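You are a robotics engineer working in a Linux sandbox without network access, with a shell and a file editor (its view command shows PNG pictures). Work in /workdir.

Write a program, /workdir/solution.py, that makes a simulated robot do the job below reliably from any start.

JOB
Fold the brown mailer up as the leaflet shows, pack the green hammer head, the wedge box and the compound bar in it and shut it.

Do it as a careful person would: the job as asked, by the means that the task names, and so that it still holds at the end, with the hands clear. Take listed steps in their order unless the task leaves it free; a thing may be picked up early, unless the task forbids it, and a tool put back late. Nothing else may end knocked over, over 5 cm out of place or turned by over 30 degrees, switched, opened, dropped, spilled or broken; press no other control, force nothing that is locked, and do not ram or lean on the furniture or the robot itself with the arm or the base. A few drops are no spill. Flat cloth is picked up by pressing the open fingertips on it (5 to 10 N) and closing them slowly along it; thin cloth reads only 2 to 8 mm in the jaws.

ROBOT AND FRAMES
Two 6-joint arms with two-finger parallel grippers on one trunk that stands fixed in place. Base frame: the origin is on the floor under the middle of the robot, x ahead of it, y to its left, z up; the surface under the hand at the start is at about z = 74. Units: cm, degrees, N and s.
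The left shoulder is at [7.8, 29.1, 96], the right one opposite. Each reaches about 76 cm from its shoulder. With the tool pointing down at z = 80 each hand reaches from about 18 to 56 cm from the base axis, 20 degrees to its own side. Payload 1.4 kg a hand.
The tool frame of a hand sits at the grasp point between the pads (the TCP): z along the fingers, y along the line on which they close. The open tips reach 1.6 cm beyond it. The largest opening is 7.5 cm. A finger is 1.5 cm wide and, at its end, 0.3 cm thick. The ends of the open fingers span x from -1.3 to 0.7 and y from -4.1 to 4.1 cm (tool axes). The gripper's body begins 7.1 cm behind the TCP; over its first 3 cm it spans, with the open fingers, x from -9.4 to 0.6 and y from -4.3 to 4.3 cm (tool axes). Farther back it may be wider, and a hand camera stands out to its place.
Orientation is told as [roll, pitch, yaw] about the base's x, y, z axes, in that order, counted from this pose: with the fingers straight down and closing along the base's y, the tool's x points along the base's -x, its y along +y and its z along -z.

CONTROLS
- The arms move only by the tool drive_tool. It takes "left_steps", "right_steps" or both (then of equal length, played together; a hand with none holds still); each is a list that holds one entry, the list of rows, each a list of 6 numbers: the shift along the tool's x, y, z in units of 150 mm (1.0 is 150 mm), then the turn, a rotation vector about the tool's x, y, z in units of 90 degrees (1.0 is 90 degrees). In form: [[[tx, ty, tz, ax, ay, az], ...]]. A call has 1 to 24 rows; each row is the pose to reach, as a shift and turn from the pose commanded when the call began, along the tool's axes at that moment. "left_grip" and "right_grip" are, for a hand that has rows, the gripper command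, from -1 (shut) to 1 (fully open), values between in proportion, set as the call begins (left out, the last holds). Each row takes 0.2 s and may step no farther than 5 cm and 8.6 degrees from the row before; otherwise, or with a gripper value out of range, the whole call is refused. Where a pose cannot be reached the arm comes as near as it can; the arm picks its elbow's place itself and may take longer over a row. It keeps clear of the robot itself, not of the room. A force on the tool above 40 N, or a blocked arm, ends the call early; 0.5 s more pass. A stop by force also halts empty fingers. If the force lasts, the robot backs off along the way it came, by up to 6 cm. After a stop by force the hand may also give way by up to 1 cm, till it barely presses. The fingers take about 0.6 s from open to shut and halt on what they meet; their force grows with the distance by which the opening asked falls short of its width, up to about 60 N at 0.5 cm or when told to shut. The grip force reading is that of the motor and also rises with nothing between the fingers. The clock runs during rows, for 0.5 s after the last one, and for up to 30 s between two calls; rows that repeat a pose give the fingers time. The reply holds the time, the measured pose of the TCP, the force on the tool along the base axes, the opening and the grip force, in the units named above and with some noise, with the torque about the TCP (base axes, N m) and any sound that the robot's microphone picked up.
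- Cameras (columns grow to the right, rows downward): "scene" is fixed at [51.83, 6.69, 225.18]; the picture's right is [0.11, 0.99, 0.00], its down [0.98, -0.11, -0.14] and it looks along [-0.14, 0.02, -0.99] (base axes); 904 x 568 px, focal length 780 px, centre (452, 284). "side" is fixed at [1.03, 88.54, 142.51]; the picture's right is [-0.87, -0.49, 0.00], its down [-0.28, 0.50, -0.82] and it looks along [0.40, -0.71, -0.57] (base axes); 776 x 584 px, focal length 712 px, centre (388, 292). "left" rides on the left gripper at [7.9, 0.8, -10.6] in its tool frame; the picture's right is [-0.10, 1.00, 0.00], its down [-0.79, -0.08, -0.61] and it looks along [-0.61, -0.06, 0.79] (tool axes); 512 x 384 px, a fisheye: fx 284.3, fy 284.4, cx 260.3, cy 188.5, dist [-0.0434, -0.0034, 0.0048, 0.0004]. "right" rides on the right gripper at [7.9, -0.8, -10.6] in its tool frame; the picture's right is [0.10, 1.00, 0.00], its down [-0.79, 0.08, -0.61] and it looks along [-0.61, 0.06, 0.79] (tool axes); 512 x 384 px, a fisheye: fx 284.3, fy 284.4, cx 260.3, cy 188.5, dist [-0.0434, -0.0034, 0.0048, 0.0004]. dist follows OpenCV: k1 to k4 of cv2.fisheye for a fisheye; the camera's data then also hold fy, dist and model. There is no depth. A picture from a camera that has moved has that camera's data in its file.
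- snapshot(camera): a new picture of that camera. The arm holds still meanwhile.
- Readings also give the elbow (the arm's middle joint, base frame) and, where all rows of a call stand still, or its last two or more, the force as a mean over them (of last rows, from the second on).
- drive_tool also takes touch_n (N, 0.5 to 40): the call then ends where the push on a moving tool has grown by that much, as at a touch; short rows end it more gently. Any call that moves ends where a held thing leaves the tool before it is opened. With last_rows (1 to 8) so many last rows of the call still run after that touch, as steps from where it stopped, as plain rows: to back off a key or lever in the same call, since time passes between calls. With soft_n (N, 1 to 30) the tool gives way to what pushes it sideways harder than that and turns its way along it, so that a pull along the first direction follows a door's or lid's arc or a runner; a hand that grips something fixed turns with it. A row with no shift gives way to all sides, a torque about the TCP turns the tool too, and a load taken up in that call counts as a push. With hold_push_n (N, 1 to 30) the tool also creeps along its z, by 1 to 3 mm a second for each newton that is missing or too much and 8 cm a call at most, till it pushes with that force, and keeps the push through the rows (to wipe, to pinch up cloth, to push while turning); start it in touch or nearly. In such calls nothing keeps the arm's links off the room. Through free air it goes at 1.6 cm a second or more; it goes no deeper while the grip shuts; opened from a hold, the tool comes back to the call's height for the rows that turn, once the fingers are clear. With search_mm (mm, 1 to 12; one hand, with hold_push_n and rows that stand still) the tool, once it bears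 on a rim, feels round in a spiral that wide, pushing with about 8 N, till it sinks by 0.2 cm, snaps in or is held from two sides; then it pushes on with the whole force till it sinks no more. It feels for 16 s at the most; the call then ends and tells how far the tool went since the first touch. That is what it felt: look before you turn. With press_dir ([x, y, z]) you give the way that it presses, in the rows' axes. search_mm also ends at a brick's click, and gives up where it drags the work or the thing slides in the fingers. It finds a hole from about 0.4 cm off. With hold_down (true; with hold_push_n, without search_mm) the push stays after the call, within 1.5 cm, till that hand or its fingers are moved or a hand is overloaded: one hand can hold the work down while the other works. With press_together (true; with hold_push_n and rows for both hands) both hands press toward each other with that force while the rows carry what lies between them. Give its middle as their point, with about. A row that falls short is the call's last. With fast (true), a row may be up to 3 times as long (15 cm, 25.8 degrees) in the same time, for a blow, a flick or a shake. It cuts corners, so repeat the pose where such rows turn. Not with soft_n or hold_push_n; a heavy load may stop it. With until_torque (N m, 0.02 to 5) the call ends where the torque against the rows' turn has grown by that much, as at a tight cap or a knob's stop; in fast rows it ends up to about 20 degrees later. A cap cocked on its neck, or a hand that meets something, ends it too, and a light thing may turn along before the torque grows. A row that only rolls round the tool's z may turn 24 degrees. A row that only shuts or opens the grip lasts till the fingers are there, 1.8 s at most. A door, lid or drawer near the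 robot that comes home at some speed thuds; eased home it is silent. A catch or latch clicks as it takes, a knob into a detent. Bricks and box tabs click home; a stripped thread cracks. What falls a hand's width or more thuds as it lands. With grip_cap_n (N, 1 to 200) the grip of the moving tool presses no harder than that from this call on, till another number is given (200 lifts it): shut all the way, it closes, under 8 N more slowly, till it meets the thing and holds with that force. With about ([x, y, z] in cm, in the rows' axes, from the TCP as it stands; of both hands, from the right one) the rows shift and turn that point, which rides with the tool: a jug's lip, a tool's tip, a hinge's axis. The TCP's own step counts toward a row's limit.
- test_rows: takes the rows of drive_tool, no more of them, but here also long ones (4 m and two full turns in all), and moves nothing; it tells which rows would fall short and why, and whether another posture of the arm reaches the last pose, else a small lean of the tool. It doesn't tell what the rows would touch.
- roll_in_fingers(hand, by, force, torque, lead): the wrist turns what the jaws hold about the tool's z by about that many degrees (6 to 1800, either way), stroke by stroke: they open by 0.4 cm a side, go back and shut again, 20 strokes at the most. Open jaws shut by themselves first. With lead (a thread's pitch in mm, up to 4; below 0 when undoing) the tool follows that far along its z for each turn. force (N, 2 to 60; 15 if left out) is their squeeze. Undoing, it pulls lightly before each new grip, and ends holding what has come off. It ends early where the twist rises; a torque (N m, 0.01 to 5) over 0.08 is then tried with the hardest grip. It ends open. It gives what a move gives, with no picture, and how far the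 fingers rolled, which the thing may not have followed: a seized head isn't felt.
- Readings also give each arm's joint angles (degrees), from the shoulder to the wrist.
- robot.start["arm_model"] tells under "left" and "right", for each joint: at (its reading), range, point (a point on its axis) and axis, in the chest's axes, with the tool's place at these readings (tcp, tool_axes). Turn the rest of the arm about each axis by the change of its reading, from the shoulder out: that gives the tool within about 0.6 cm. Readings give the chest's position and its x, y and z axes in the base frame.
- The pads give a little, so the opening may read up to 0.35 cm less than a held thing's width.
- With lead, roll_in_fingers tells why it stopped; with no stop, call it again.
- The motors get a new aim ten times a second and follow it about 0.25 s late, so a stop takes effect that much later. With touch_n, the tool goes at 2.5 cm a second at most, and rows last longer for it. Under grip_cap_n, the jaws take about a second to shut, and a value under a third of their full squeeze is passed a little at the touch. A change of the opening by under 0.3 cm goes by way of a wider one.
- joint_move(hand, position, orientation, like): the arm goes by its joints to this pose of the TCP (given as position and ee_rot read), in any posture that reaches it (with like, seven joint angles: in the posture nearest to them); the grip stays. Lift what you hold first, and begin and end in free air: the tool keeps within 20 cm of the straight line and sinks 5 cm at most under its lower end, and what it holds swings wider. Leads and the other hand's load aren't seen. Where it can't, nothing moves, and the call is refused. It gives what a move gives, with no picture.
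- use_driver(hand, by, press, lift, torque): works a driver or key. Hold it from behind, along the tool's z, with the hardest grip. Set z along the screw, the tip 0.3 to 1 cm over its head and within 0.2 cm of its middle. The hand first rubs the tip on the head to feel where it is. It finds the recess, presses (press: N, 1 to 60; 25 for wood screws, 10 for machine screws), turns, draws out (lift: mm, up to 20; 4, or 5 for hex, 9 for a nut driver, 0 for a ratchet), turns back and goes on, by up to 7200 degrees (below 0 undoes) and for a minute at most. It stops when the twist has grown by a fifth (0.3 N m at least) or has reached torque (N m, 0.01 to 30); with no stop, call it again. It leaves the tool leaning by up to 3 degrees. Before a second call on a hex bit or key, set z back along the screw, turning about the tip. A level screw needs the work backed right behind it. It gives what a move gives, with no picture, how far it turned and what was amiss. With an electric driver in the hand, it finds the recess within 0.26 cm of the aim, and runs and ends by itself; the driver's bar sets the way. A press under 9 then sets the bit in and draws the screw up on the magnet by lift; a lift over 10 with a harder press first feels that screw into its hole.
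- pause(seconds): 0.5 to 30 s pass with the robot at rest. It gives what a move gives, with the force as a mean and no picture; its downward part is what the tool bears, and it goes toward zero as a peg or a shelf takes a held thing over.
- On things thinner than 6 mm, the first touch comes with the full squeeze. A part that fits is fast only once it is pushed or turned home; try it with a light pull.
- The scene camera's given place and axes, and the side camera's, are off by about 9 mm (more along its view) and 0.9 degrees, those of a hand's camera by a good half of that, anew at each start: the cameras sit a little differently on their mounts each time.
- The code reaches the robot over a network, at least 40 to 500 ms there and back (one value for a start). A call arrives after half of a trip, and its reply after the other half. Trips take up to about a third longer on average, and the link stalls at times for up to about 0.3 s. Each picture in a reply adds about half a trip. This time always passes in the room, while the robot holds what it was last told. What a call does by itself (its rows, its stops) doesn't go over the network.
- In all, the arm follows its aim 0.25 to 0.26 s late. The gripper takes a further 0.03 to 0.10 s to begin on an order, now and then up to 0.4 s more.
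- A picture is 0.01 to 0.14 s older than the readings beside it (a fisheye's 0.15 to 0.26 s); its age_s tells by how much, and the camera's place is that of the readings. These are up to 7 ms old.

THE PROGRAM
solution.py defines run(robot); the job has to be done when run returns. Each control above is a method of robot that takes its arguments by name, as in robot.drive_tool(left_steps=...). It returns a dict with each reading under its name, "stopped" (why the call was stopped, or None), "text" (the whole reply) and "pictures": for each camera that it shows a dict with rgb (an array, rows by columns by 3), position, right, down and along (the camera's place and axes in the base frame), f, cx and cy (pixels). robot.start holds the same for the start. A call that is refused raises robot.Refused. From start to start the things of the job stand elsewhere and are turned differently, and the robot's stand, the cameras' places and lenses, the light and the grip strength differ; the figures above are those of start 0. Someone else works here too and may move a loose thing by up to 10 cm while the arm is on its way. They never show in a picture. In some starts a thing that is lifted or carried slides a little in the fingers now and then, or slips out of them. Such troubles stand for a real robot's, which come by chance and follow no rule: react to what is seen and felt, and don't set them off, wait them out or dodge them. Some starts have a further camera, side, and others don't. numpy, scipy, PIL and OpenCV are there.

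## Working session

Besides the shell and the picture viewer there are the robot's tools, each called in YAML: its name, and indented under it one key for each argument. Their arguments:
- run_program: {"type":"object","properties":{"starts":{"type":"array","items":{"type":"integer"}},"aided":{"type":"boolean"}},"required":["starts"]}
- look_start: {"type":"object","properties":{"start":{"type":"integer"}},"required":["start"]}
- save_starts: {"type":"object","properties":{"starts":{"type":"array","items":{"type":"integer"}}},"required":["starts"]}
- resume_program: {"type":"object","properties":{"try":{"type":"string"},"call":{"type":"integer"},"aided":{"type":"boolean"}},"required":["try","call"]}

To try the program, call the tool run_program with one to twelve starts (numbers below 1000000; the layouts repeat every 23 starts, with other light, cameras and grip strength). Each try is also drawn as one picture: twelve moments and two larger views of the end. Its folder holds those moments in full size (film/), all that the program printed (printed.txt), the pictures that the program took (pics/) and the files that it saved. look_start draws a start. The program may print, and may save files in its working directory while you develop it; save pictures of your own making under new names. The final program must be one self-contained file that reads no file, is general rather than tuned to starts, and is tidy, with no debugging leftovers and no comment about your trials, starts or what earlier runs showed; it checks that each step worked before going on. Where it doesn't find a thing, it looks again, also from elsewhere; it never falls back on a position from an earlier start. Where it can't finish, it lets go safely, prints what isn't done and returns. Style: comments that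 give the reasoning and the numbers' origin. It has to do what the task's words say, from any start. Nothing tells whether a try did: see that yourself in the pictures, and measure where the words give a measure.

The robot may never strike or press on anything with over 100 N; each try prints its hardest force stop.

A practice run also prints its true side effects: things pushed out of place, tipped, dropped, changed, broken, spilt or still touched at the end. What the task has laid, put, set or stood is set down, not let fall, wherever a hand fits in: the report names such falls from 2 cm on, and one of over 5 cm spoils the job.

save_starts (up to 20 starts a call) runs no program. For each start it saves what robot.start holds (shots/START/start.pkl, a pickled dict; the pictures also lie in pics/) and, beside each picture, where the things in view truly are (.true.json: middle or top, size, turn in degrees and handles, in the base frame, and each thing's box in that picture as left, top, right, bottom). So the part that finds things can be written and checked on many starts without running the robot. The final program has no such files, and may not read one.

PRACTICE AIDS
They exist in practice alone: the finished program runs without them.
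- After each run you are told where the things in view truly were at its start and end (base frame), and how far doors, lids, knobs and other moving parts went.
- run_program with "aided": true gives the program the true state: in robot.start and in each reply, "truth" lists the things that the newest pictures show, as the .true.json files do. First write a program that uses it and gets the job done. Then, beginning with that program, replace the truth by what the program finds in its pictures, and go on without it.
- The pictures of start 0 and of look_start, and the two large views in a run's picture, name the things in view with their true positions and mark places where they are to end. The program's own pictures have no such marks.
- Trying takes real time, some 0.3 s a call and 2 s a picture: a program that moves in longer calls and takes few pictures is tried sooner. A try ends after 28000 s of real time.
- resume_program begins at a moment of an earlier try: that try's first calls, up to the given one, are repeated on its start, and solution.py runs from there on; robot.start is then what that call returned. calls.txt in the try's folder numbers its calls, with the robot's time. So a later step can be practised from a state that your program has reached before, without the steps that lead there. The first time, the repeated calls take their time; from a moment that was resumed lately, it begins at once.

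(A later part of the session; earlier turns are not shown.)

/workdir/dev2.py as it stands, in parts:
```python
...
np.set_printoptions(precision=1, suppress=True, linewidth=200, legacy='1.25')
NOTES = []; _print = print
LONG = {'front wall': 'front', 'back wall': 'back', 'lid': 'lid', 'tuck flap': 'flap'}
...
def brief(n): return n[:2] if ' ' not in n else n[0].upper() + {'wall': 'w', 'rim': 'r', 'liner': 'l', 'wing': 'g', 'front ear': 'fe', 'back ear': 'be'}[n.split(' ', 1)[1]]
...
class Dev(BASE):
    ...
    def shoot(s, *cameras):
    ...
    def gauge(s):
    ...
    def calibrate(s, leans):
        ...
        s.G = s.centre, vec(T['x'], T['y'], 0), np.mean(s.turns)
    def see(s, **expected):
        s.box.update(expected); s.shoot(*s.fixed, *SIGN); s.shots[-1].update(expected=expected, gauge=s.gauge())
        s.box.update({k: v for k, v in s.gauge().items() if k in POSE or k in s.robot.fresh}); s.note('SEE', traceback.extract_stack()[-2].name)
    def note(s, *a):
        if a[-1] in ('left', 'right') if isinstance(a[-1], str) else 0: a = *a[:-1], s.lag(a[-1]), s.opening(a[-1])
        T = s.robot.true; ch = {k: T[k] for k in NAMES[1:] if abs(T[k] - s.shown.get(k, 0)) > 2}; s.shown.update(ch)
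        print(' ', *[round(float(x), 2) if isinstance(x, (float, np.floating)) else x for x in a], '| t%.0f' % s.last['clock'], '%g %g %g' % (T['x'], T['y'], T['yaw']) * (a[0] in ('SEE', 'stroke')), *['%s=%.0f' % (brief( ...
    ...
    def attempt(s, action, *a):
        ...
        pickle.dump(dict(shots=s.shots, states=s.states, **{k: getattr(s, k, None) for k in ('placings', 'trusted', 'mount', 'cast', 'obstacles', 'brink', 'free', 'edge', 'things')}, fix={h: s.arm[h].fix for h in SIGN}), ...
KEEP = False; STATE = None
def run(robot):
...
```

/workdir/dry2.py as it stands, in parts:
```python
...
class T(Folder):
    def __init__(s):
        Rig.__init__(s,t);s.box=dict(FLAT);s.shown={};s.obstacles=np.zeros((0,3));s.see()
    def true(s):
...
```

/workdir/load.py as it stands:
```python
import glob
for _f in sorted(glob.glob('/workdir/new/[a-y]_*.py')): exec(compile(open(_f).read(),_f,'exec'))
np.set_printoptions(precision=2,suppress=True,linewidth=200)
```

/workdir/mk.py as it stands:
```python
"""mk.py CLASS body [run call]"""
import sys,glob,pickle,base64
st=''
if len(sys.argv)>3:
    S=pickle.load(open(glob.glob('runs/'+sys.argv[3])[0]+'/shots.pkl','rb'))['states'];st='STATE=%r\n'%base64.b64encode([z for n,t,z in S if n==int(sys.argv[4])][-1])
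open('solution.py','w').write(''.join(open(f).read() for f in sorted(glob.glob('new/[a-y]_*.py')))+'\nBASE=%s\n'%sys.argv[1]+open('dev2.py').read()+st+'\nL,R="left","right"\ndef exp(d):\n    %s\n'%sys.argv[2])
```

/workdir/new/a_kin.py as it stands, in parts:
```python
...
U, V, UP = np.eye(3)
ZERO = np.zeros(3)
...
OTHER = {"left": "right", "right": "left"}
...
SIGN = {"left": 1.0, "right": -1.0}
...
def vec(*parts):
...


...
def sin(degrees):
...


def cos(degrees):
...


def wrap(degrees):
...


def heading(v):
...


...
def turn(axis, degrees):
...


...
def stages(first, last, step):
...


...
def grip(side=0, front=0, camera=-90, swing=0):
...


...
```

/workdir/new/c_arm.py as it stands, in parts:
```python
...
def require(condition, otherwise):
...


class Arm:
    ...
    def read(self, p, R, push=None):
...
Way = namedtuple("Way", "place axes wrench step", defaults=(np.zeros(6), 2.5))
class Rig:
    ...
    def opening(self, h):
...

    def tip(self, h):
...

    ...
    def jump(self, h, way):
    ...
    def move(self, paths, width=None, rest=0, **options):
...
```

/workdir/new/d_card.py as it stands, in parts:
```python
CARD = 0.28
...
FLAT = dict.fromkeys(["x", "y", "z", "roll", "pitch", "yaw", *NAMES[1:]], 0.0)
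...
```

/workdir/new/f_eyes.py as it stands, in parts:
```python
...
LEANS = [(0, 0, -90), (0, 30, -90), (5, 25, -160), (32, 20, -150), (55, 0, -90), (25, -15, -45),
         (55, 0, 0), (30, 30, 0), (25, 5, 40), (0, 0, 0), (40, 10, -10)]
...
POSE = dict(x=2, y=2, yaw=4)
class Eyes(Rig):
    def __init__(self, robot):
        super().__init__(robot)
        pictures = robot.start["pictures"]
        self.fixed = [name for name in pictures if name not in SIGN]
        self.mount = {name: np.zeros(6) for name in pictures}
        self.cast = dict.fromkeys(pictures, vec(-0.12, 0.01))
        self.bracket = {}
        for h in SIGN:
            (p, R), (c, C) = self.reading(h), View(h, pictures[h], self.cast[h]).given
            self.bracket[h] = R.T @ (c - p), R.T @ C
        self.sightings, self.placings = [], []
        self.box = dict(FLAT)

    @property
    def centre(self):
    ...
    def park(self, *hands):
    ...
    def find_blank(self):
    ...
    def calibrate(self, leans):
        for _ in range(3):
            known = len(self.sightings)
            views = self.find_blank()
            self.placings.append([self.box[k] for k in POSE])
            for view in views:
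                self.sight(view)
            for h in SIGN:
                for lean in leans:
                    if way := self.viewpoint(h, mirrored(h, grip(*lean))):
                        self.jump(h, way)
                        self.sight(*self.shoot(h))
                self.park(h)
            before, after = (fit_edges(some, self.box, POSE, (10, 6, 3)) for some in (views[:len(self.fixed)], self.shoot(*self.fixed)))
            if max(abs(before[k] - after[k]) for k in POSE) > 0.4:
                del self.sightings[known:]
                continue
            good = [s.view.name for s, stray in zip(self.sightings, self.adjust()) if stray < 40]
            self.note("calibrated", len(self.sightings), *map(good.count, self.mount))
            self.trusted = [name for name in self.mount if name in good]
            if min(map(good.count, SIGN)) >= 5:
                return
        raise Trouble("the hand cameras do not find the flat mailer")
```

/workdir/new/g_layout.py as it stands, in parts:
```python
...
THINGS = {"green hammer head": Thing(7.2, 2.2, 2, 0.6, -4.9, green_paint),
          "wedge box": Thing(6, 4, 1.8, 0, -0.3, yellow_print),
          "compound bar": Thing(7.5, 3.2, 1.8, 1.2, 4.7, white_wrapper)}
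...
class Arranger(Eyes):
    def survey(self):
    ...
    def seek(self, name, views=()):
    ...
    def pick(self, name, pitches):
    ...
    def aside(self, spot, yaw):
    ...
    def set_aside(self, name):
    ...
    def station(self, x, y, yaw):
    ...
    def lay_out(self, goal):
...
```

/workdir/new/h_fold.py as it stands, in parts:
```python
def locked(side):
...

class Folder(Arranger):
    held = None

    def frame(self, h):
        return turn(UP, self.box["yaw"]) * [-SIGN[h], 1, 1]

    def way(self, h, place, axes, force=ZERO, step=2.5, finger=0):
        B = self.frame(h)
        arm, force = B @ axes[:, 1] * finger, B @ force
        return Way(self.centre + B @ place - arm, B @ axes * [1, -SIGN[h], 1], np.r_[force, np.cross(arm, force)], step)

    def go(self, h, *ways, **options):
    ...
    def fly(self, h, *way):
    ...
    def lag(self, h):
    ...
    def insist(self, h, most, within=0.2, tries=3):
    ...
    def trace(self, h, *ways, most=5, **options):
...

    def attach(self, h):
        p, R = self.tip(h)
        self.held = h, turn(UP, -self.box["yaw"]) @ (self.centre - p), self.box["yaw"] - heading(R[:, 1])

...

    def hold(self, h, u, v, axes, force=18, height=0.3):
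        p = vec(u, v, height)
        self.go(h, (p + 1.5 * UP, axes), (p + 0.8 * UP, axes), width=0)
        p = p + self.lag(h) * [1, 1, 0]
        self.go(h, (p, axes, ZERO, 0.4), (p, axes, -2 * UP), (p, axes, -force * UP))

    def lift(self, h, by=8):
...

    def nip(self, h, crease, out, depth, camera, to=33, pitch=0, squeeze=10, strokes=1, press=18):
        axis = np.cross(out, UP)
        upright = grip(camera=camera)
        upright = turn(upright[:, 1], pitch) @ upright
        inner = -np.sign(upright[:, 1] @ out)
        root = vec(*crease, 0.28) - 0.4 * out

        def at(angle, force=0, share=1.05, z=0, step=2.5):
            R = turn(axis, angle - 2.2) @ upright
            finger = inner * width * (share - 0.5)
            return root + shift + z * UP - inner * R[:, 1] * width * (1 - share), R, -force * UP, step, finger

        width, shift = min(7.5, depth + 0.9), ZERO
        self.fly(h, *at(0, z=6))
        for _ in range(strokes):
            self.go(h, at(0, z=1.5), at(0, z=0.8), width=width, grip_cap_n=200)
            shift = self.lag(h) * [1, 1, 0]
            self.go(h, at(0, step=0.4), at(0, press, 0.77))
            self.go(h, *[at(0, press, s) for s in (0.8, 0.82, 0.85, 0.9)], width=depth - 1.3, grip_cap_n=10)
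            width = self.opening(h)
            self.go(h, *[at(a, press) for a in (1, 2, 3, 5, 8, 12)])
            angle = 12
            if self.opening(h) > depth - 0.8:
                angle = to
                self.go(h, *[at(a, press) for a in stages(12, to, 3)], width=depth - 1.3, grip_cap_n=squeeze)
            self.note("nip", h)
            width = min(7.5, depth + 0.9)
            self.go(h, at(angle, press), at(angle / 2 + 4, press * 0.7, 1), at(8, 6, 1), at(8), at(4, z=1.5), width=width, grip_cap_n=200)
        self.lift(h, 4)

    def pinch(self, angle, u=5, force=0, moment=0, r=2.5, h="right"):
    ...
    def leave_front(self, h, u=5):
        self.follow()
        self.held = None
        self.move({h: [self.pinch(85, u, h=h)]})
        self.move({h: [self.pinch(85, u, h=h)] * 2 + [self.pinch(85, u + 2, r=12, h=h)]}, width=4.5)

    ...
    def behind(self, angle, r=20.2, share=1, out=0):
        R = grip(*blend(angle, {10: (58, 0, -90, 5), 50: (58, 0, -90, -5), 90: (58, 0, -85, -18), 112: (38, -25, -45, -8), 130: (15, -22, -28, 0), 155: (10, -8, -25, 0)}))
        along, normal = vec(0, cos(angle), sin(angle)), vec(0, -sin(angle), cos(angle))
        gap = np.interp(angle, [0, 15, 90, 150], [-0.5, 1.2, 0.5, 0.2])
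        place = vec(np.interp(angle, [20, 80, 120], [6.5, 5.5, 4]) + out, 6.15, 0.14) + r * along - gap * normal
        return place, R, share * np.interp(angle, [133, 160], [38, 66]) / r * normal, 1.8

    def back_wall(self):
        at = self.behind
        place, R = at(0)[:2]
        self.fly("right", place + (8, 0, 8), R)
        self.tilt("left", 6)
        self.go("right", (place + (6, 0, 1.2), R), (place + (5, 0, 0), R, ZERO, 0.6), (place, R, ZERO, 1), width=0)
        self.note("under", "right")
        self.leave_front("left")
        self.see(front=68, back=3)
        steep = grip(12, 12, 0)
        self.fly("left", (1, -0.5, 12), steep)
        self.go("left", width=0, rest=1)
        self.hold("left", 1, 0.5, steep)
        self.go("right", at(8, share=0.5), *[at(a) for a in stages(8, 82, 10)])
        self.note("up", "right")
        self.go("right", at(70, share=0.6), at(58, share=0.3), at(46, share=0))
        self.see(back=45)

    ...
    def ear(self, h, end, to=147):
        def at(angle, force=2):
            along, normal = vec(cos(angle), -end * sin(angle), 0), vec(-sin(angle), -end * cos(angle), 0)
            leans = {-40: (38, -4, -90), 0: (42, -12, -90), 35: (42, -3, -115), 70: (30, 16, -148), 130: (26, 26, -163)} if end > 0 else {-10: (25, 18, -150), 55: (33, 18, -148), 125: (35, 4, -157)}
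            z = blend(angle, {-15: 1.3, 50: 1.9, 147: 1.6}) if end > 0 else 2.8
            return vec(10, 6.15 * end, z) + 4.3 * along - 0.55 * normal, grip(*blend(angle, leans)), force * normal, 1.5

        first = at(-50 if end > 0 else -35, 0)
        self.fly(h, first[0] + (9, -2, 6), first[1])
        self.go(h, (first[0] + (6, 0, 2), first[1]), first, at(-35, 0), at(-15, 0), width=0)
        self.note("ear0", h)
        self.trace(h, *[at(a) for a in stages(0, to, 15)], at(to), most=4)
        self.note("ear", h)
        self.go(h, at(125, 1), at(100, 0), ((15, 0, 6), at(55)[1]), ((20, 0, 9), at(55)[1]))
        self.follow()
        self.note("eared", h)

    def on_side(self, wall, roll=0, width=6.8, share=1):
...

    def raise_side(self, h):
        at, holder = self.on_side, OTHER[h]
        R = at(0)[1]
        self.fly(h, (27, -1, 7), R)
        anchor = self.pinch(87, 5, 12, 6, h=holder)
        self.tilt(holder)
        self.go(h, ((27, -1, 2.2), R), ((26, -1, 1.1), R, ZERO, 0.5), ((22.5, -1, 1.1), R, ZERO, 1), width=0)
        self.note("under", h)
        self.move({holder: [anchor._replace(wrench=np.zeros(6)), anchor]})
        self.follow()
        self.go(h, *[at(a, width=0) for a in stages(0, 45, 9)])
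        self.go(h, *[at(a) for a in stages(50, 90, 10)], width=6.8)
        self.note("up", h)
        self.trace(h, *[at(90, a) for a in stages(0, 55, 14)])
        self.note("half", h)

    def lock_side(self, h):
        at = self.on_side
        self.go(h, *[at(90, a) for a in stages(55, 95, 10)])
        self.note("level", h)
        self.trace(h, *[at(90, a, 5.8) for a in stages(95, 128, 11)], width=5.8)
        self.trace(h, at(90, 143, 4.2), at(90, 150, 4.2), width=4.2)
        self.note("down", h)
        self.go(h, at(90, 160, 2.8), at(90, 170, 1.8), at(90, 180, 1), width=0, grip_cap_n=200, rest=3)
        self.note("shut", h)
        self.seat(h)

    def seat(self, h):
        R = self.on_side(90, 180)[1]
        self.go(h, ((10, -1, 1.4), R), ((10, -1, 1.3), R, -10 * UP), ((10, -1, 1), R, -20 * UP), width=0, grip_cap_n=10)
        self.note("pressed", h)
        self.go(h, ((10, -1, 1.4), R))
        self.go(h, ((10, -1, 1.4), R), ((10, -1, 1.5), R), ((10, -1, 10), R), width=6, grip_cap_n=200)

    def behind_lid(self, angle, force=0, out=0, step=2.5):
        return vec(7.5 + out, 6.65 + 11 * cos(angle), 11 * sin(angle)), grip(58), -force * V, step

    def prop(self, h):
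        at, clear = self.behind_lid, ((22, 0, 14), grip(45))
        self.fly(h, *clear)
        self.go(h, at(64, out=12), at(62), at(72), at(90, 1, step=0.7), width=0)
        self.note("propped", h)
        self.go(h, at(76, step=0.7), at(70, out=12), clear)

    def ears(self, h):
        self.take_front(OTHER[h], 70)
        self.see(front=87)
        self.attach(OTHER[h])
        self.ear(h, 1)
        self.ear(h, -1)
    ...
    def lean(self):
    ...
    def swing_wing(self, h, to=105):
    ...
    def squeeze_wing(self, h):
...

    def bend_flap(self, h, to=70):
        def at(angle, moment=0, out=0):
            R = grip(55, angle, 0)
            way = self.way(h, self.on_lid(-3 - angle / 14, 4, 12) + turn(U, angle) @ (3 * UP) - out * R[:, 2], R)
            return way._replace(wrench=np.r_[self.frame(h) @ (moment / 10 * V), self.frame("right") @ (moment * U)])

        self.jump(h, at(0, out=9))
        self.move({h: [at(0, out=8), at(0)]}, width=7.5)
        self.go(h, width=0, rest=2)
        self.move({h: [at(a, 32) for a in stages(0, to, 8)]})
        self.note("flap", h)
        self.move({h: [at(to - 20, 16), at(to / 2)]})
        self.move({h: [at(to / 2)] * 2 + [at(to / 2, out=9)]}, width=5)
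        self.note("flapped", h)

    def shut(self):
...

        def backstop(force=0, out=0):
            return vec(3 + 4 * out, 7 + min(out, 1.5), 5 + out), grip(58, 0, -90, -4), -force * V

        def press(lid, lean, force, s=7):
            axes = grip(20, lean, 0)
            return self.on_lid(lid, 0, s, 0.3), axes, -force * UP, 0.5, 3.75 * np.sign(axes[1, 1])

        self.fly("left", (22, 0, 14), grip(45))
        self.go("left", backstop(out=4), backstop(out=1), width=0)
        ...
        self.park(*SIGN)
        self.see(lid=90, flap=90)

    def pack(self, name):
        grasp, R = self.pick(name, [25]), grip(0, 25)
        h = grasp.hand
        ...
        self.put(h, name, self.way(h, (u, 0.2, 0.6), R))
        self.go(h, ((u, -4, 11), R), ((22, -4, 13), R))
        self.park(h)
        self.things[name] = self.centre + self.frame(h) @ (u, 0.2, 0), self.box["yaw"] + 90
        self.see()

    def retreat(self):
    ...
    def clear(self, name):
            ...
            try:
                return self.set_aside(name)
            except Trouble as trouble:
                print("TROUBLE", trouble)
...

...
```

```bash
cd /workdir && cp -r new new_050 && python3 - <<'E'
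p='dev2.py';s=open(p).read();s=s.replace("NOTES = [];","NOTES = [''];")
a=s.index("    def see(s");b=s.index("    def note(s")
s=s[:a]+'''    def see(s):
        before, unsure = dict(s.box), set(s.unsure)
        if VISION: super().see()
        else: s.shoot(*s.fixed, *SIGN)
        g = s.gauge(); s.shots[-1].update(box=before, unsure=unsure, gauge=g, seen=dict(s.box))
        if not VISION: s.box.update({k: v for k, v in g.items() if k in POSE or k in s.robot.fresh}); s.unsure = set()
        s.note('SEE', len(s.shots) - 1, *['!%s %.1f' % (brief(k), s.box[k]) for k in g if (k in POSE or k in s.robot.fresh) and abs(wrap(s.box[k] - g[k])) > {'x': .5, 'y': .5, 'yaw': 2}.get(k, 5)])
'''+s[b:]
s=s.replace("KEEP = False;","KEEP = False; VISION = False;")
open(p,'w').write(s)

p='new/h_fold.py';s=open(p).read()
head=s[:s.index("    def nip(")]
head=head.replace("class Folder(Arranger):\n    held = None\n","class Hands(Arranger):\n    pincher = held = None\n    sprung = 68\n")
head=head[:head.index("    def attach(")]+head[head.index("    def hold("):]
head+='''    def pinch(self, h, angle, force=0, moment=0, r=2.5):
        place = np.interp(r, [2.5, 12], [5, 7]), -6.15 - r * cos(angle), 0.14 + r * sin(angle)
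        way = self.way(h, place, grip(28, min(90 - angle, 22), 0), -force * UP)
        return way._replace(wrench=way.wrench + np.r_[ZERO, self.frame("right") @ (-moment * U)])

    def take_front(self, h):
        if self.pincher == h:
            return
        if self.pincher:
            self.let_go()
            self.park(*SIGN)
            self.see()
        angle = self.box["front"]
        self.expect({"front": 86})
        self.jump(h, self.pinch(h, 82, r=12))
        self.move({h: [self.pinch(h, angle, r=8.5)]}, width=7, rest=1, grip_cap_n=200)
        self.move({h: [self.pinch(h, angle)]})
        self.go(h, width=0, rest=1)
        self.move({h: [self.pinch(h, 86, 2, 6)]})
        require(0.08 < self.opening(h) < 0.7, "the fingers missed the front wall")
        self.pincher, self.sprung = h, max(angle, 66)

    def let_go(self):
        if h := self.pincher:
            self.follow()
            self.pincher = self.held = None
            self.expect({"front": self.sprung})
            self.move({h: [self.pinch(h, 87)]})
            self.move({h: [self.pinch(h, 87)] * 2 + [self.pinch(h, 87, r=12)]}, width=4.5)

    def bring(self, h, *pose):
        goal = self.station(*pose)
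        if norm(goal[:2] - self.centre[:2]) > 1.8 or abs(wrap(goal[2] - self.box["yaw"])) > 3:
            skew = wrap(self.box["yaw"] + 90)
            carrier = h if SIGN[h] * skew < 10 else OTHER[h]
            self.take_front(carrier)
            self.box.update(zip(POSE, goal))
            self.held = None
            self.move({carrier: [self.pinch(carrier, 85)]})
            self.insist(carrier, 4, 0.7, 2)
        self.take_front(h)

    def anchor(self, h, *pose):
        self.bring(h, *pose)
        self.move({h: [self.pinch(h, 87, 13, 6)]})
        self.see()
        p, R = self.tip(h)
        self.held = turn(UP, -self.box["yaw"]) @ (self.centre - p), self.box["yaw"] - heading(R[:, 1])

    def follow(self):
        if self.held:
            (offset, twist), (p, R) = self.held, self.tip(self.pincher)
            yaw = wrap(heading(R[:, 1]) + twist)
            self.box.update(zip(POSE, [*(p + turn(UP, yaw) @ offset)[:2], yaw]))


class Walls(Hands):
    def nip(self, h):
        def at(angle, force=0, share=1.05, z=0, step=2.5, shove=0):
            R = turn(U, 2.2 - angle) @ grip(camera=0)
            inner = np.sign(R[1, 1]) * width
            return vec(4, -5.75, CARD + z) + shift - R[:, 1] * inner * (1 - share), R, vec(0, shove, -force), step, inner * (share - 0.5)

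        width, shift, lifted = 7.5, ZERO, 0
        self.fly(h, *at(0, z=6))
        for squeeze in (20, 20, 26, 16):
            self.go(h, at(0, z=1.5), at(0, z=0.8), width=width, grip_cap_n=200)
            shift = self.lag(h) * [1, 1, 0]
            self.go(h, at(0, step=0.4), at(0, 18, 0.77))
            self.go(h, *[at(0, 18, share) for share in (0.8, 0.82, 0.85, 0.9)], width=5.2, grip_cap_n=squeeze)
            width = self.opening(h)
            self.go(h, *[at(angle, 18, shove=angle / 10) for angle in (4, 12, 20, 28, 35)])
            lifted += self.opening(h) > 5.7
            self.note("nip", width, h)
            width = 7.5
            self.go(h, at(35, 18), at(21, 12, 1), at(8, 6, 1), at(8), at(4, z=1.5), width=width, grip_cap_n=200)
            if lifted == 2:
                break
        self.lift(h, 4)

    def raise_front(self):
        def at(angle, force, push, bite=2):
            edge = vec(4, -6.15 - 6.7 * cos(angle), 6.7 * sin(angle))
            return edge + bite * vec(0, sin(22), -cos(22)), R, force * vec(0, cos(push), sin(push)), 1, 3

        h, R, holder = "right", grip(28, 22, 0), grip(35, 0, 0)
        if self.box["front"] < 14:
            self.lay_out(self.front_station())
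            self.expect({"front": 16})
            self.nip(h)
            self.see()
        self.expect({"front": 54})
        self.fly(h, (4, -14, 6), R, ZERO, 2.5, 3)
        self.fly("left", (4, 1.5, 6), holder)
        self.hold("left", 4, 1.5, holder)
        self.go(h, ((4, -14, 1.5), R, ZERO, 2, 3), ((4, -14, 0.6), R, ZERO, 0.5, 3), width=6)
        self.insist(h, 2, 0.25, 2)
        self.go(h, ((4, -11.9, 0.5), R, self.aim[h].wrench[2] * UP + 2 * V, 0.7, 3))
        self.note("down", h)
        brace = self.aim["left"]._replace(wrench=self.aim["left"].wrench + np.r_[self.frame(h) @ (-4 * V), ZERO])
        self.move({h: [self.way(h, *at(*x)) for x in ((22, 5, 30), (30, 6, 35), (40, 6, 33))], "left": [brace]})
        self.note("hooked", h)
        self.trace(h, at(52, 6, 27), at(66, 6, 18), at(80, 6.5, 10), at(92, 7, -3), most=3)
        self.note("up", h)
        self.go(h, at(80, 4, 10), at(60, 1, 20), at(35, 0, 0, 1))
        self.lift("left", 9)
        self.park("left")
        self.lift(h, 5)
        self.park(h)

    def front_station(self):
        return self.station(max(39, self.edge + 14.5), -4, -86)

    def crease_front(self):
        h = "left"
        self.bring(h, 39, -3, -86)
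        self.move({h: [self.pinch(h, angle, 4, 30) for angle in stages(90, 131, 7)]})
        self.note("over", h)
        self.move({h: [self.pinch(h, 110, 3, 15), self.pinch(h, 85)]})
        self.let_go()
        self.park(h)

    def tilt(self, h, angle):
        way, B = self.pinch(h, 85), self.frame(h)
        R, pivot = B @ turn(V, angle) @ B.T, self.centre + B @ (24.5 * U)
        self.move({h: [way, Way(pivot + R @ (way.place - pivot), R @ way.axes)]})

'''
def part(a,b): return s[s.index("    def %s("%a):s.index("    def %s("%b)]
body=part("behind","back_wall")+'''    def raise_back(self):
        at, steep = self.behind, grip(12, 12, 0)
        place, R = at(0)[:2]
        self.bring("left", 37, -3, -110)
        self.see()
        self.fly("right", place + (8, 0, 8), R)
        self.tilt("left", 7)
        self.go("right", (place + (6, 0, 1.2), R), (place + (5, 0, 0), R, ZERO, 0.6), width=0)
        self.note("before", "right")
        self.go("right", (place + self.lag("right")[2] * UP, R, ZERO, 1))
        self.note("under", "right")
        self.let_go()
        self.expect({"back": 3})
        self.see()
        self.expect({"back": 46})
        self.fly("left", (1, -0.5, 12), steep)
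        self.go("left", width=0, rest=1)
        self.hold("left", 1, 0.5, steep)
        self.go("right", at(8, share=0.5), *[at(angle) for angle in stages(8, 82, 10)])
        self.note("up", "right")
        self.go("right", at(70, share=0.6), at(58, share=0.3), at(42, share=0), at(42, share=0, out=12))
        self.lift("left", 9)
        self.park(*SIGN)

    def crease_back(self):
        at, flat, angle = self.behind, grip(34, 5, -150), self.box["back"]
        if norm(self.centre[:2] - (37, -4)) > 4.5 or abs(wrap(self.box["yaw"] + 111)) > 8:
            self.bring("left", 37, -3, -110)
            self.let_go()
            self.see()
        self.expect({"back": 79})
        self.fly("left", (16, -0.5, 10), flat)
        self.hold("left", 15, -0.5, flat, 20)
        holding = self.aim["left"]
        self.fly("right", *at(angle - 6, share=0, out=12))
        self.go("right", at(angle - 6, share=0), at(max(angle, 70), share=0.6), at(85), at(100), at(112, 17), at(120, 13), width=0)
        self.move({"left": [holding._replace(wrench=holding.wrench + np.r_[self.frame("left") @ (4 * V), ZERO])]})
        self.trace("right", at(122, 10), at(118, 8, 0.8), at(114, 6.5, 0.7), at(112, 5.3, 0.6), at(112, 5.3, 0.6))
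        self.trace("right", *[at(a, 5.3) for a in stages(112, 158, 10)], at(158, 5.3))
        self.note("over", "right")
        self.move({"left": [holding], "right": [self.way("right", *at(*x)) for x in ((145, 5.3, 0.6), (128, 5.3, 0.5), (112, 5.3, 0.3), (100, 5.5, 0.1), (80, 6, 0), (80, 6, 0, 14))]})
        self.park("right")
        self.lift("left", 9)
        self.park("left")

'''+part("ear","on_side").replace('        self.note("ear0", h)\n','').replace('        self.note("eared", h)\n','')+'''    def fold_ears(self, h):
        self.anchor(OTHER[h], 40, -SIGN[h] / 2, -90)
        for end, name in ((1, h + " back ear"), (-1, h + " front ear")):
            if self.box[name] < 62:
                self.expect({name: 80})
                self.ear(h, end)
        self.park(h)

'''+part("on_side","raise_side")+'''    def raise_side(self, h, wall, roll):
        at, holder = self.on_side, OTHER[h]
        if wall < 15:
            R, anchored = at(0)[1], self.aim[holder]
            self.fly(h, (27, -1, 7), R)
            self.tilt(holder, 4.5)
            self.go(h, ((27, -1, 2.2), R), ((26, -1, 1.1), R, ZERO, 0.5), ((22.5, -1, 1.1), R, ZERO, 1), width=0)
            self.note("under", h)
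            self.move({holder: [Way(*anchored[:2]), anchored]})
            self.follow()
            self.go(h, *[at(angle, width=0) for angle in stages(0, 45, 9)])
            wall, roll = 50, 0
        else:
            place, *rest = at(wall, roll, share=0)
            self.fly(h, place + 4 * vec(sin(wall + roll), 0, max(0, -cos(wall + roll))) + 3 * U, *rest)
            self.go(h, width=6.8, rest=1)
        self.go(h, *[at(angle, roll) for angle in stages(min(wall, 85), 90, 10)], width=6.8)
        self.note("up", h)
        self.trace(h, *[at(90, angle) for angle in stages(0, 55, 14) if angle > roll])
        self.note("half", h)

'''+part("behind_lid","ears")+'''    def lock_side(self, h):
        at, holder = self.on_side, OTHER[h]
        self.anchor(holder, 40, -SIGN[h] / 2, -90)
        wall, roll = self.box[h + " wall"], self.box[h + " rim"] + self.box[h + " liner"]
        self.expect(locked(h))
        self.raise_side(h, wall, roll)
        if self.box["back"] < 85:
            self.expect({"back": 89})
            self.move({holder: [self.pinch(holder, 90, 2, 10)]})
            self.sprung = 80
            self.let_go()
            self.prop(holder)
            self.take_front(holder)
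            self.move({holder: [self.pinch(holder, 90, 4, 10)]})
        self.sprung = 88
        self.go(h, *[at(90, angle) for angle in stages(55, 95, 10) if angle > roll])
        self.note("level", h)
        self.trace(h, *[at(90, angle, 5.8) for angle in stages(95, 128, 11) if angle > roll], width=5.8)
        self.trace(h, at(90, 143, 4.2), at(90, 150, 4.2), width=4.2)
        self.note("down", h)
        self.go(h, at(90, 160, 2.8), at(90, 170, 1.8), at(90, 180, 1), width=0, grip_cap_n=200, rest=3)
        self.note("shut", h)
        R = at(90, 180)[1]
        if self.opening(h) < 1.4:
            self.go(h, ((10, -1, 1.4), R), ((10, -1, 1.3), R, -10 * UP), ((10, -1, 1), R, -20 * UP), width=0, grip_cap_n=10)
            self.note("pressed", h)
            self.go(h, ((10, -1, 1.4), R))
        self.go(h, ((10, -1, 1.4), R), ((10, -1, 1.5), R), ((10, -1, 10), R), width=6, grip_cap_n=200)
        self.park(h)


class Lid(Walls):
'''+part("on_lid","wing")+'''    def fold_wing(self, h):
        self.anchor(OTHER[h], 38, 0, -90)
        if self.lean() < -4:
            self.prop(h)
        if self.box[h + " wing"] < 35:
            self.expect({h + " wing": 55})
            self.swing_wing(h)
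            self.see()
            require(self.box[h + " wing"] > 35, "the wing slipped out of the fingers")
        self.expect({h + " wing": 91})
        self.squeeze_wing(h)
        self.park(h)

'''+part("bend_flap","pack").replace("        self.jump(h, at(0, out=9))","        self.anchor(OTHER[h], 38, 0, -90)\n        self.expect({\"flap\": 38})\n        self.jump(h, at(0, out=9))").replace('        self.note("flapped", h)\n','        self.park(h)\n        self.let_go()\n        self.park(*SIGN)\n').replace('        self.see(lid=90, flap=90)\n','').replace('        self.fly("left", (22, 0, 14)','        self.expect({"lid": 89, "flap": 91})\n        self.fly("left", (22, 0, 14)')+'''
class Folder(Lid):
'''+part("pack","clear").replace("        grasp, R = self.pick(name, [25])","        self.set_aside(name)\n        grasp, R = self.pick(name, [25])").replace("        self.go(h, ((u, -4, 11), R), ((22, -4, 13), R))","        self.go(h, ((u, -4, 11), R))\n        self.shoot(h, *self.fixed)\n        self.go(h, ((22, -4, 13), R))").replace("        self.see()\n","").replace("        self.held = None\n","        self.expect({\"front\": self.sprung} if self.pincher else {})\n        self.pincher = self.held = None\n")+'''    def attempt(self, action, *arguments):
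        action(*arguments)

    def achieve(self, goal, done, action, *arguments):
        for _ in range(4):
            if done():
                return
            try:
                self.attempt(action, *arguments)
            except Trouble as trouble:
                print(f"{goal}: {trouble}; trying again")
                self.retreat()
                for name in THINGS.keys() & arguments:
                    self.seek(name)
            if action != self.set_aside:
                self.see()
        require(done(), goal)

    def bend(self, least, panels, action, *arguments):
        self.achieve("fold the " + " and the ".join(panels), lambda: min(self.box[name] for name in panels) > least, action, *arguments)

    def job(self):
        self.calibrate(LEANS)
        self.survey()
        for name in THINGS:
            self.achieve(f"clear the {name} away", lambda: self.aside(*self.things[name]), self.set_aside, name)
        self.find_blank()
        self.lay_out(self.front_station())
        self.calibrate(LEANS[1::2])
        self.fold()

    def fold(self):
        self.bend(35, ["front"], self.raise_front)
        self.bend(61, ["front"], self.crease_front)
        self.bend(25, ["back"], self.raise_back)
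        self.bend(64, ["back"], self.crease_back)
        for h in SIGN:
            self.bend(62, [h + " back ear", h + " front ear"], self.fold_ears, h)
        for h in ("right", "left"):
            self.clicks = 2 * (self.box[h + " liner"] > 80)
            self.achieve(f"lock the {h} side", lambda: self.clicks > 1 and self.box[h + " rim"] + self.box[h + " liner"] > 165, self.lock_side, h)
        if self.pincher and self.box["left wing"] < 20:
            self.let_go()
            self.park(*SIGN)
            self.see()
        for name in THINGS:
            self.achieve(f"pack the {name}", lambda: norm(self.things[name][0] - self.centre) < 10, self.pack, name)
        for h in SIGN:
            self.bend(86, [h + " wing"], self.fold_wing, h)
        self.bend(28, ["flap"], self.bend_flap, "right")
        self.attempt(self.shut)
        self.see()
'''
body=body.replace("[-0.5, 1.2, 0.5, 0.2]","[-0.4, 1.2, 0.5, 0.2]")
open(p,'w').write(head+body)
p='new/f_eyes.py';s=open(p).read()
s=s.replace("        self.box = dict(FLAT)\n","        self.box, self.unsure = dict(FLAT), set()\n")
s+='''
    def expect(self, angles):
        self.box.update(angles)
        self.unsure |= set(angles)
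'''
open(p,'w').write(s)
p='dry2.py';s=open(p).read()
s=s.replace("s.obstacles=np.zeros((0,3));","s.obstacles=np.zeros((0,3));s.unsure=set();s.edge=15;s.things={n:(vec(39,0,74),0) for n in THINGS};")
open(p,'w').write(s)
E
grep -n "click" twin.py | cut -c1-200; python3 dry2.py "d.lay_out=lambda g:0;d.fold()" "c=(39,-4)" yaw=-86 2>&1 | cut -c1-170
```

```text
SEE __init__ x=39 y=-4 ya=-86 ::  | 
nip 5.72 [ 0.2  1.3 -0.6] 5.65 fr=38 :: R f0:floor=20/0 R f0:fw=53/49 R f0:table=10/0 | 
nip 5.2 [ 0.   1.5 -0.2] 5.14 fr=6 ba=-3 :: R f0:floor=20/0 R f0:fw=62/18 | 
nip 5.43 [ 0.1  0.9 -0.8] 5.38 fr=54 ba=0 :: R f0:floor=8/0 R f0:fw=66/48 R f0:table=12/0 | 
nip 6.17 [ 0.1  0.3 -0.1] 6.04 :: R f0:floor=7/5 R f0:fw=39/36 R f0:table=23/0 | 
SEE raise_front fr=21 :: R f0:floor=19/0 R f0:fw=53/0 | 
down [-0.1 -0.2 -0.1] 6.0 :: L f0:floor=20/19 R f0:fw=2/1 | bodyr=2.8
hooked [ 0.2 -0.8 -0.5] 6.02 fr=49 :: L f0:floor=20/19 R f0:fw=6/5 | 
up [-0.8  1.5  0.8] 6.04 x=40 y=-4 ya=-82 fr=72 :: L f0:floor=20/18 R f0:fw=9/9 | 
SEE achieve fr=34 :: L f0:floor=18/0 R f0:fw=8/0 | 
down [ 0.  -0.8 -0.5] 6.0 fr=31 :: L f0:floor=19/19 | 
hooked [ 0.4 -1.9 -1.1] 6.02 fr=58 :: L f0:floor=22/20 R f0:fw=4/3 | 
up [-0.1  1.8  0.5] 6.04 ya=-81 fr=77 :: L f0:floor=20/14 R f0:fw=9/9 | 
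SEE achieve fr=36 :: L f0:floor=20/0 R f0:fw=9/0 | 
over [0.1 0.7 0.1] 0.25 x=38 y=-3 ya=-87 fr=132 :: L f0:fw=82/65 L f0:table=4/0 | bodyl=1.5
SEE achieve x=39 fr=78 :: L f0:fw=76/0 | 
SEE raise_back x=37 ya=-110 fr=84 :: L f0:fw=104/26 | 
before [-0.2  0.1 -0.1] -0.09 y=-3 fr=80 :: L f0:fw=76/61 | 
under [-0.2  0.   0. ] -0.09 ya=-109 :: L f0:fw=87/32 | 
SEE raise_back x=38 ya=-108 fr=77 :: L f0:fw=96/0 R f0:tf=3/0 | 
up [-0.4 -0.3  0.4] -0.09 ba=68 li=19 fl=3 :: L f0:floor=18/18 R f0:tf=4/2 R f1:tf=4/0 | 
SEE achieve ba=29 li=2 fl=0 :: L f0:floor=19/0 R f0:tf=2/0 R f1:tf=1/0 R f2:tf=1/0 | 
over [ 0.1 -0.7 -1. ] -0.09 ya=-110 ba=147 li=6 Rbe=-5 Lbe=-4 :: L f0:low=22/20 R f0:bw=18/18 R f0:lid=7/0 R f0:tf=3/0 R f1:tf=2/0 | 
SEE achieve fr=71 ba=80 Rbe=-1 Lbe=-1 :: L f0:low=24/0 R f0:bw=18/0 | 
SEE take_front x=40 y=-1 ya=-91 fr=78 ba=86 li=3 :: L f0:fw=81/0 | 
SEE anchor fr=87 :: R f0:fw=68/60 | 
ear [ 0.1  0.  -0.1] -0.09 x=40 Lbe=143 :: L f0:lbe=4/2 R f0:fw=100/69 | 
ear [ 0.  -0.3  0. ] -0.09 ya=-92 Lfe=144 Lbe=85 :: L f0:lbe=2/0 L f0:lfe=3/2 R f0:fw=95/60 | 
SEE achieve ba=83 Lfe=85 :: L f0:lfe=3/0 R f0:fw=73/60 | 
SEE take_front x=40 ya=-91 fr=78 ba=86 :: R f0:fw=82/0 | 
SEE anchor fr=87 :: L f0:fw=95/70 | 
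ear [ 0.1  0.1 -0. ] -0.09 x=40 ya=-92 Rbe=144 :: L f0:fw=110/61 R f0:rbe=4/2 | 
ear [ 0.1 -0.3 -0.2] -0.09 y=-0 Rfe=142 Rbe=85 :: L f0:fw=123/63 R f0:rbe=2/0 R f0:rfe=4/2 | bodyr=2.8
SEE achieve Rfe=84 :: L f0:fw=72/70 R f0:rfe=2/0 | 
SEE anchor ya=-93 :: L f0:fw=68/62 | 
under [-0.2 -0.   0.2] -0.09 x=39 fr=75 ba=81 Lw=3 :: L f0:fw=110/70 | 
up [-0.1 -0.3 -0. ] 6.79 x=38 y=1 ya=-92 fr=90 ba=84 Rfe=89 Rbe=88 Rw=81 Rr=10 Rl=9 Lw=0 :: L f0:fw=79/67 R f0:riw=2/2 R f1:riw=3/0 | 
half [-0.3 -0.4 -0.1] 6.8 ya=-93 Rw=90 Rr=31 Rl=22 :: L f0:fw=67/60 R f0:riw=4/4 | 
propped [-0.2  0.   0.2] -0.09 x=37 y=2 ya=-94 fr=78 ba=90 Rr=28 Rl=20 :: L f0:fw=111/0 L f0:lid=3/0 R f0:riw=4/4 | 
level [-0.3 -0.2 -0. ] 6.8 ya=-93 fr=90 ba=85 Rr=75 Rl=24 :: L f0:fw=84/61 R f0:riw=5/5 | 
down [ 0.6 -0.  -0.1] 4.21 Rr=97 Rl=53 :: L f0:fw=83/65 R f0:riw=5/4 | bodyr=2.8
CLICK right
shut [ 0.7 -0.1 -0.4] 0.91 Rl=84 :: L f0:fw=81/60 R f0:riw=48/48 R f0:row=45/45 | 
pressed [0.8 0.1 0.4] 0.95 :: L f0:fw=61/60 R f0:riw=18/12 R f0:row=17/9 | !!bodyr=0.5
SEE achieve ya=-94 Rr=94 Rl=81 :: L f0:fw=76/60 R f0:riw=41/0 R f0:row=36/0 | bodyr=1.4
SEE anchor x=39 y=2 ya=-90 :: L f0:fw=93/60 | 
up [-1.7 -3.8 -2.9] 6.76 x=40 y=2 ya=-86 Rr=92 :: L f0:fw=104/47 R f1:row=16/14 R f2:rlw=16/0 | 
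half [-1.7 -3.8 -2.9] 6.76 ::  | 
level [-1.7 -3.8 -2.9] 6.76 ::  | 
down [-4.9 -1.8 -1.7] 4.12 Rbe=91 Rr=95 :: L f0:fw=114/95 R f1:row=23/22 R f2:rwt=2/1 | 
shut [-1.8 -2.1 -2.3] -0.09 :: L f0:fw=108/43 R f1:row=21/11 R f2:row=1/0 R f2:rwt=1/0 | 
pressed [-1.7 -2.2 -2.7] -0.06 :: L f0:fw=104/39 R f1:row=13/11 R f2:row=21/21 R f2:rwt=3/3 | 
SEE achieve ya=-89 ba=87 :: L f0:fw=108/75 R f0:row=11/0 R f1:row=12/0 R f2:row=21/0 R f2:rwt=8/0 | 
SEE anchor x=39 ya=-90 fr=87 :: L f0:fw=70/64 | 
up [-0.8 -3.1 -2.4] 6.77 y=4 ya=-85 Rr=92 :: L f0:fw=110/82 R f1:row=46/10 R f2:rlw=18/0 R f3:rlw=13/0 | 
half [-0.8 -3.1 -2.4] 6.77 ::  | 
level [-0.8 -3.1 -2.4] 6.77 ::  | 
down [-5.  -1.4 -1.5] 4.12 ya=-86 Rr=95 :: L f0:fw=101/35 R f1:row=8/8 R f2:row=14/14 R f2:rwt=2/2 | 
shut [-1.8 -1.8 -2.3] -0.09 :: L f0:fw=101/48 R f1:row=8/8 R f2:row=14/12 R f2:rwt=2/0 | 
pressed [-1.7 -1.8 -2.7] -0.06 :: L f0:fw=103/37 R f1:row=8/7 R f2:row=25/25 R f2:rwt=2/2 | 
SEE achieve ya=-88 :: L f0:fw=106/27 R f0:row=8/0 R f1:row=9/0 R f2:row=25/0 R f2:rwt=8/0 | 
SEE anchor y=2 ya=-90 :: L f0:fw=85/66 | 
up [-1.3 -3.5 -2.7] 6.77 x=40 y=3 ya=-86 Rr=92 :: L f0:fw=104/45 R f1:row=15/12 R f2:rlw=20/0 R f3:rlw=17/0 | 
half [-1.3 -3.5 -2.7] 6.77 ::  | 
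level [-1.3 -3.5 -2.7] 6.77 ::  | 
down [-4.9 -1.6 -1.6] 4.12 Rr=95 :: L f0:fw=104/37 R f1:row=8/8 R f2:row=13/13 R f2:rwt=2/2 | 
shut [-1.7 -1.9 -2.3] -0.09 :: L f0:fw=100/39 R f1:row=8/6 R f2:row=13/13 R f2:rwt=1/0 | 
pressed [-1.7 -1.9 -2.7] -0.06 :: L f0:fw=101/46 R f1:row=7/6 R f2:row=27/27 R f2:rwt=1/1 | 
SEE achieve x=40 ya=-89 :: L f0:fw=111/63 R f0:row=9/0 R f1:row=11/0 R f2:row=27/0 R f2:rwt=7/0 | 
FAIL Trouble('lock the right side') [('fold', 531), ('achieve', 507), ('require', 34)]
SEE <module> ::  | 
real 84 s
```

```bash
cd /workdir && grep -n "CLICK" twin.py | cut -c1-400; grep -n "def reply" -A4 twin.py | cut -c1-200; python3 - <<'E'
p='new/h_fold.py';s=open(p).read()
s=s.replace('''            place, *rest = at(wall, roll, share=0)
            self.fly(h, place + 4 * vec(sin(wall + roll), 0, max(0, -cos(wall + roll))) + 3 * U, *rest)
            self.go(h, width=6.8, rest=1)
''','''            place, R, *rest = at(wall, roll, share=0)
            place = place + 1.5 * vec(sin(wall + roll), 0, -cos(wall + roll))
            self.go(h, width=6.8, rest=1, grip_cap_n=200)
            self.fly(h, place - 9 * R[:, 2], R, *rest)
            self.go(h, (place, R, *rest))
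''')
s=s.replace("at(66, 6, 18), at(80, 6.5, 10), at(92, 7, -3), most=3)","at(66, 6.5, 18), at(80, 7, 10), at(92, 7.5, -3), most=3.5)").replace('self.bend(35, ["front"]','self.bend(30, ["front"]')
s=s.replace('self.box[h + " rim"] + self.box[h + " liner"]\n        self.expect(locked','min(143, self.box[h + " rim"] + self.box[h + " liner"])\n        self.expect(locked')
open(p,'w').write(s)
E
```

```text
101:                if abs(p[0])<.002 and abs(p[2])<.003 and not d.eq_active[2+k]: d.eq_active[2+k]=1;print('CLICK',nm)
111:    def reply(s):
112-        r=dict(clock=round(s.d.time,1),stopped=None,text='')
113-        for h in SIGN:
114-            q=np.degrees(s.d.qpos[s.J[h]])+Q_HOME;p,R,P,A=chain(h,q);k=8*(h=='right')
115-            w=np.linalg.lstsq(np.c_[np.cross(A,p-P)/100,A],-s.d.actuator_force[k:k+6],rcond=None)[0]
```

```bash
cd /workdir && sed -i "s/print('CLICK',nm)/s.heard='heard: click, click'/; s/stopped=None,text='')/stopped=None,text=s.__dict__.pop('heard',''))/" twin.py && python3 mk.py Folder "d.job()" && python3 -c "import solution" && python3 -m pyflakes solution.py 2>/dev/null | head
```

```text
(no output)
```

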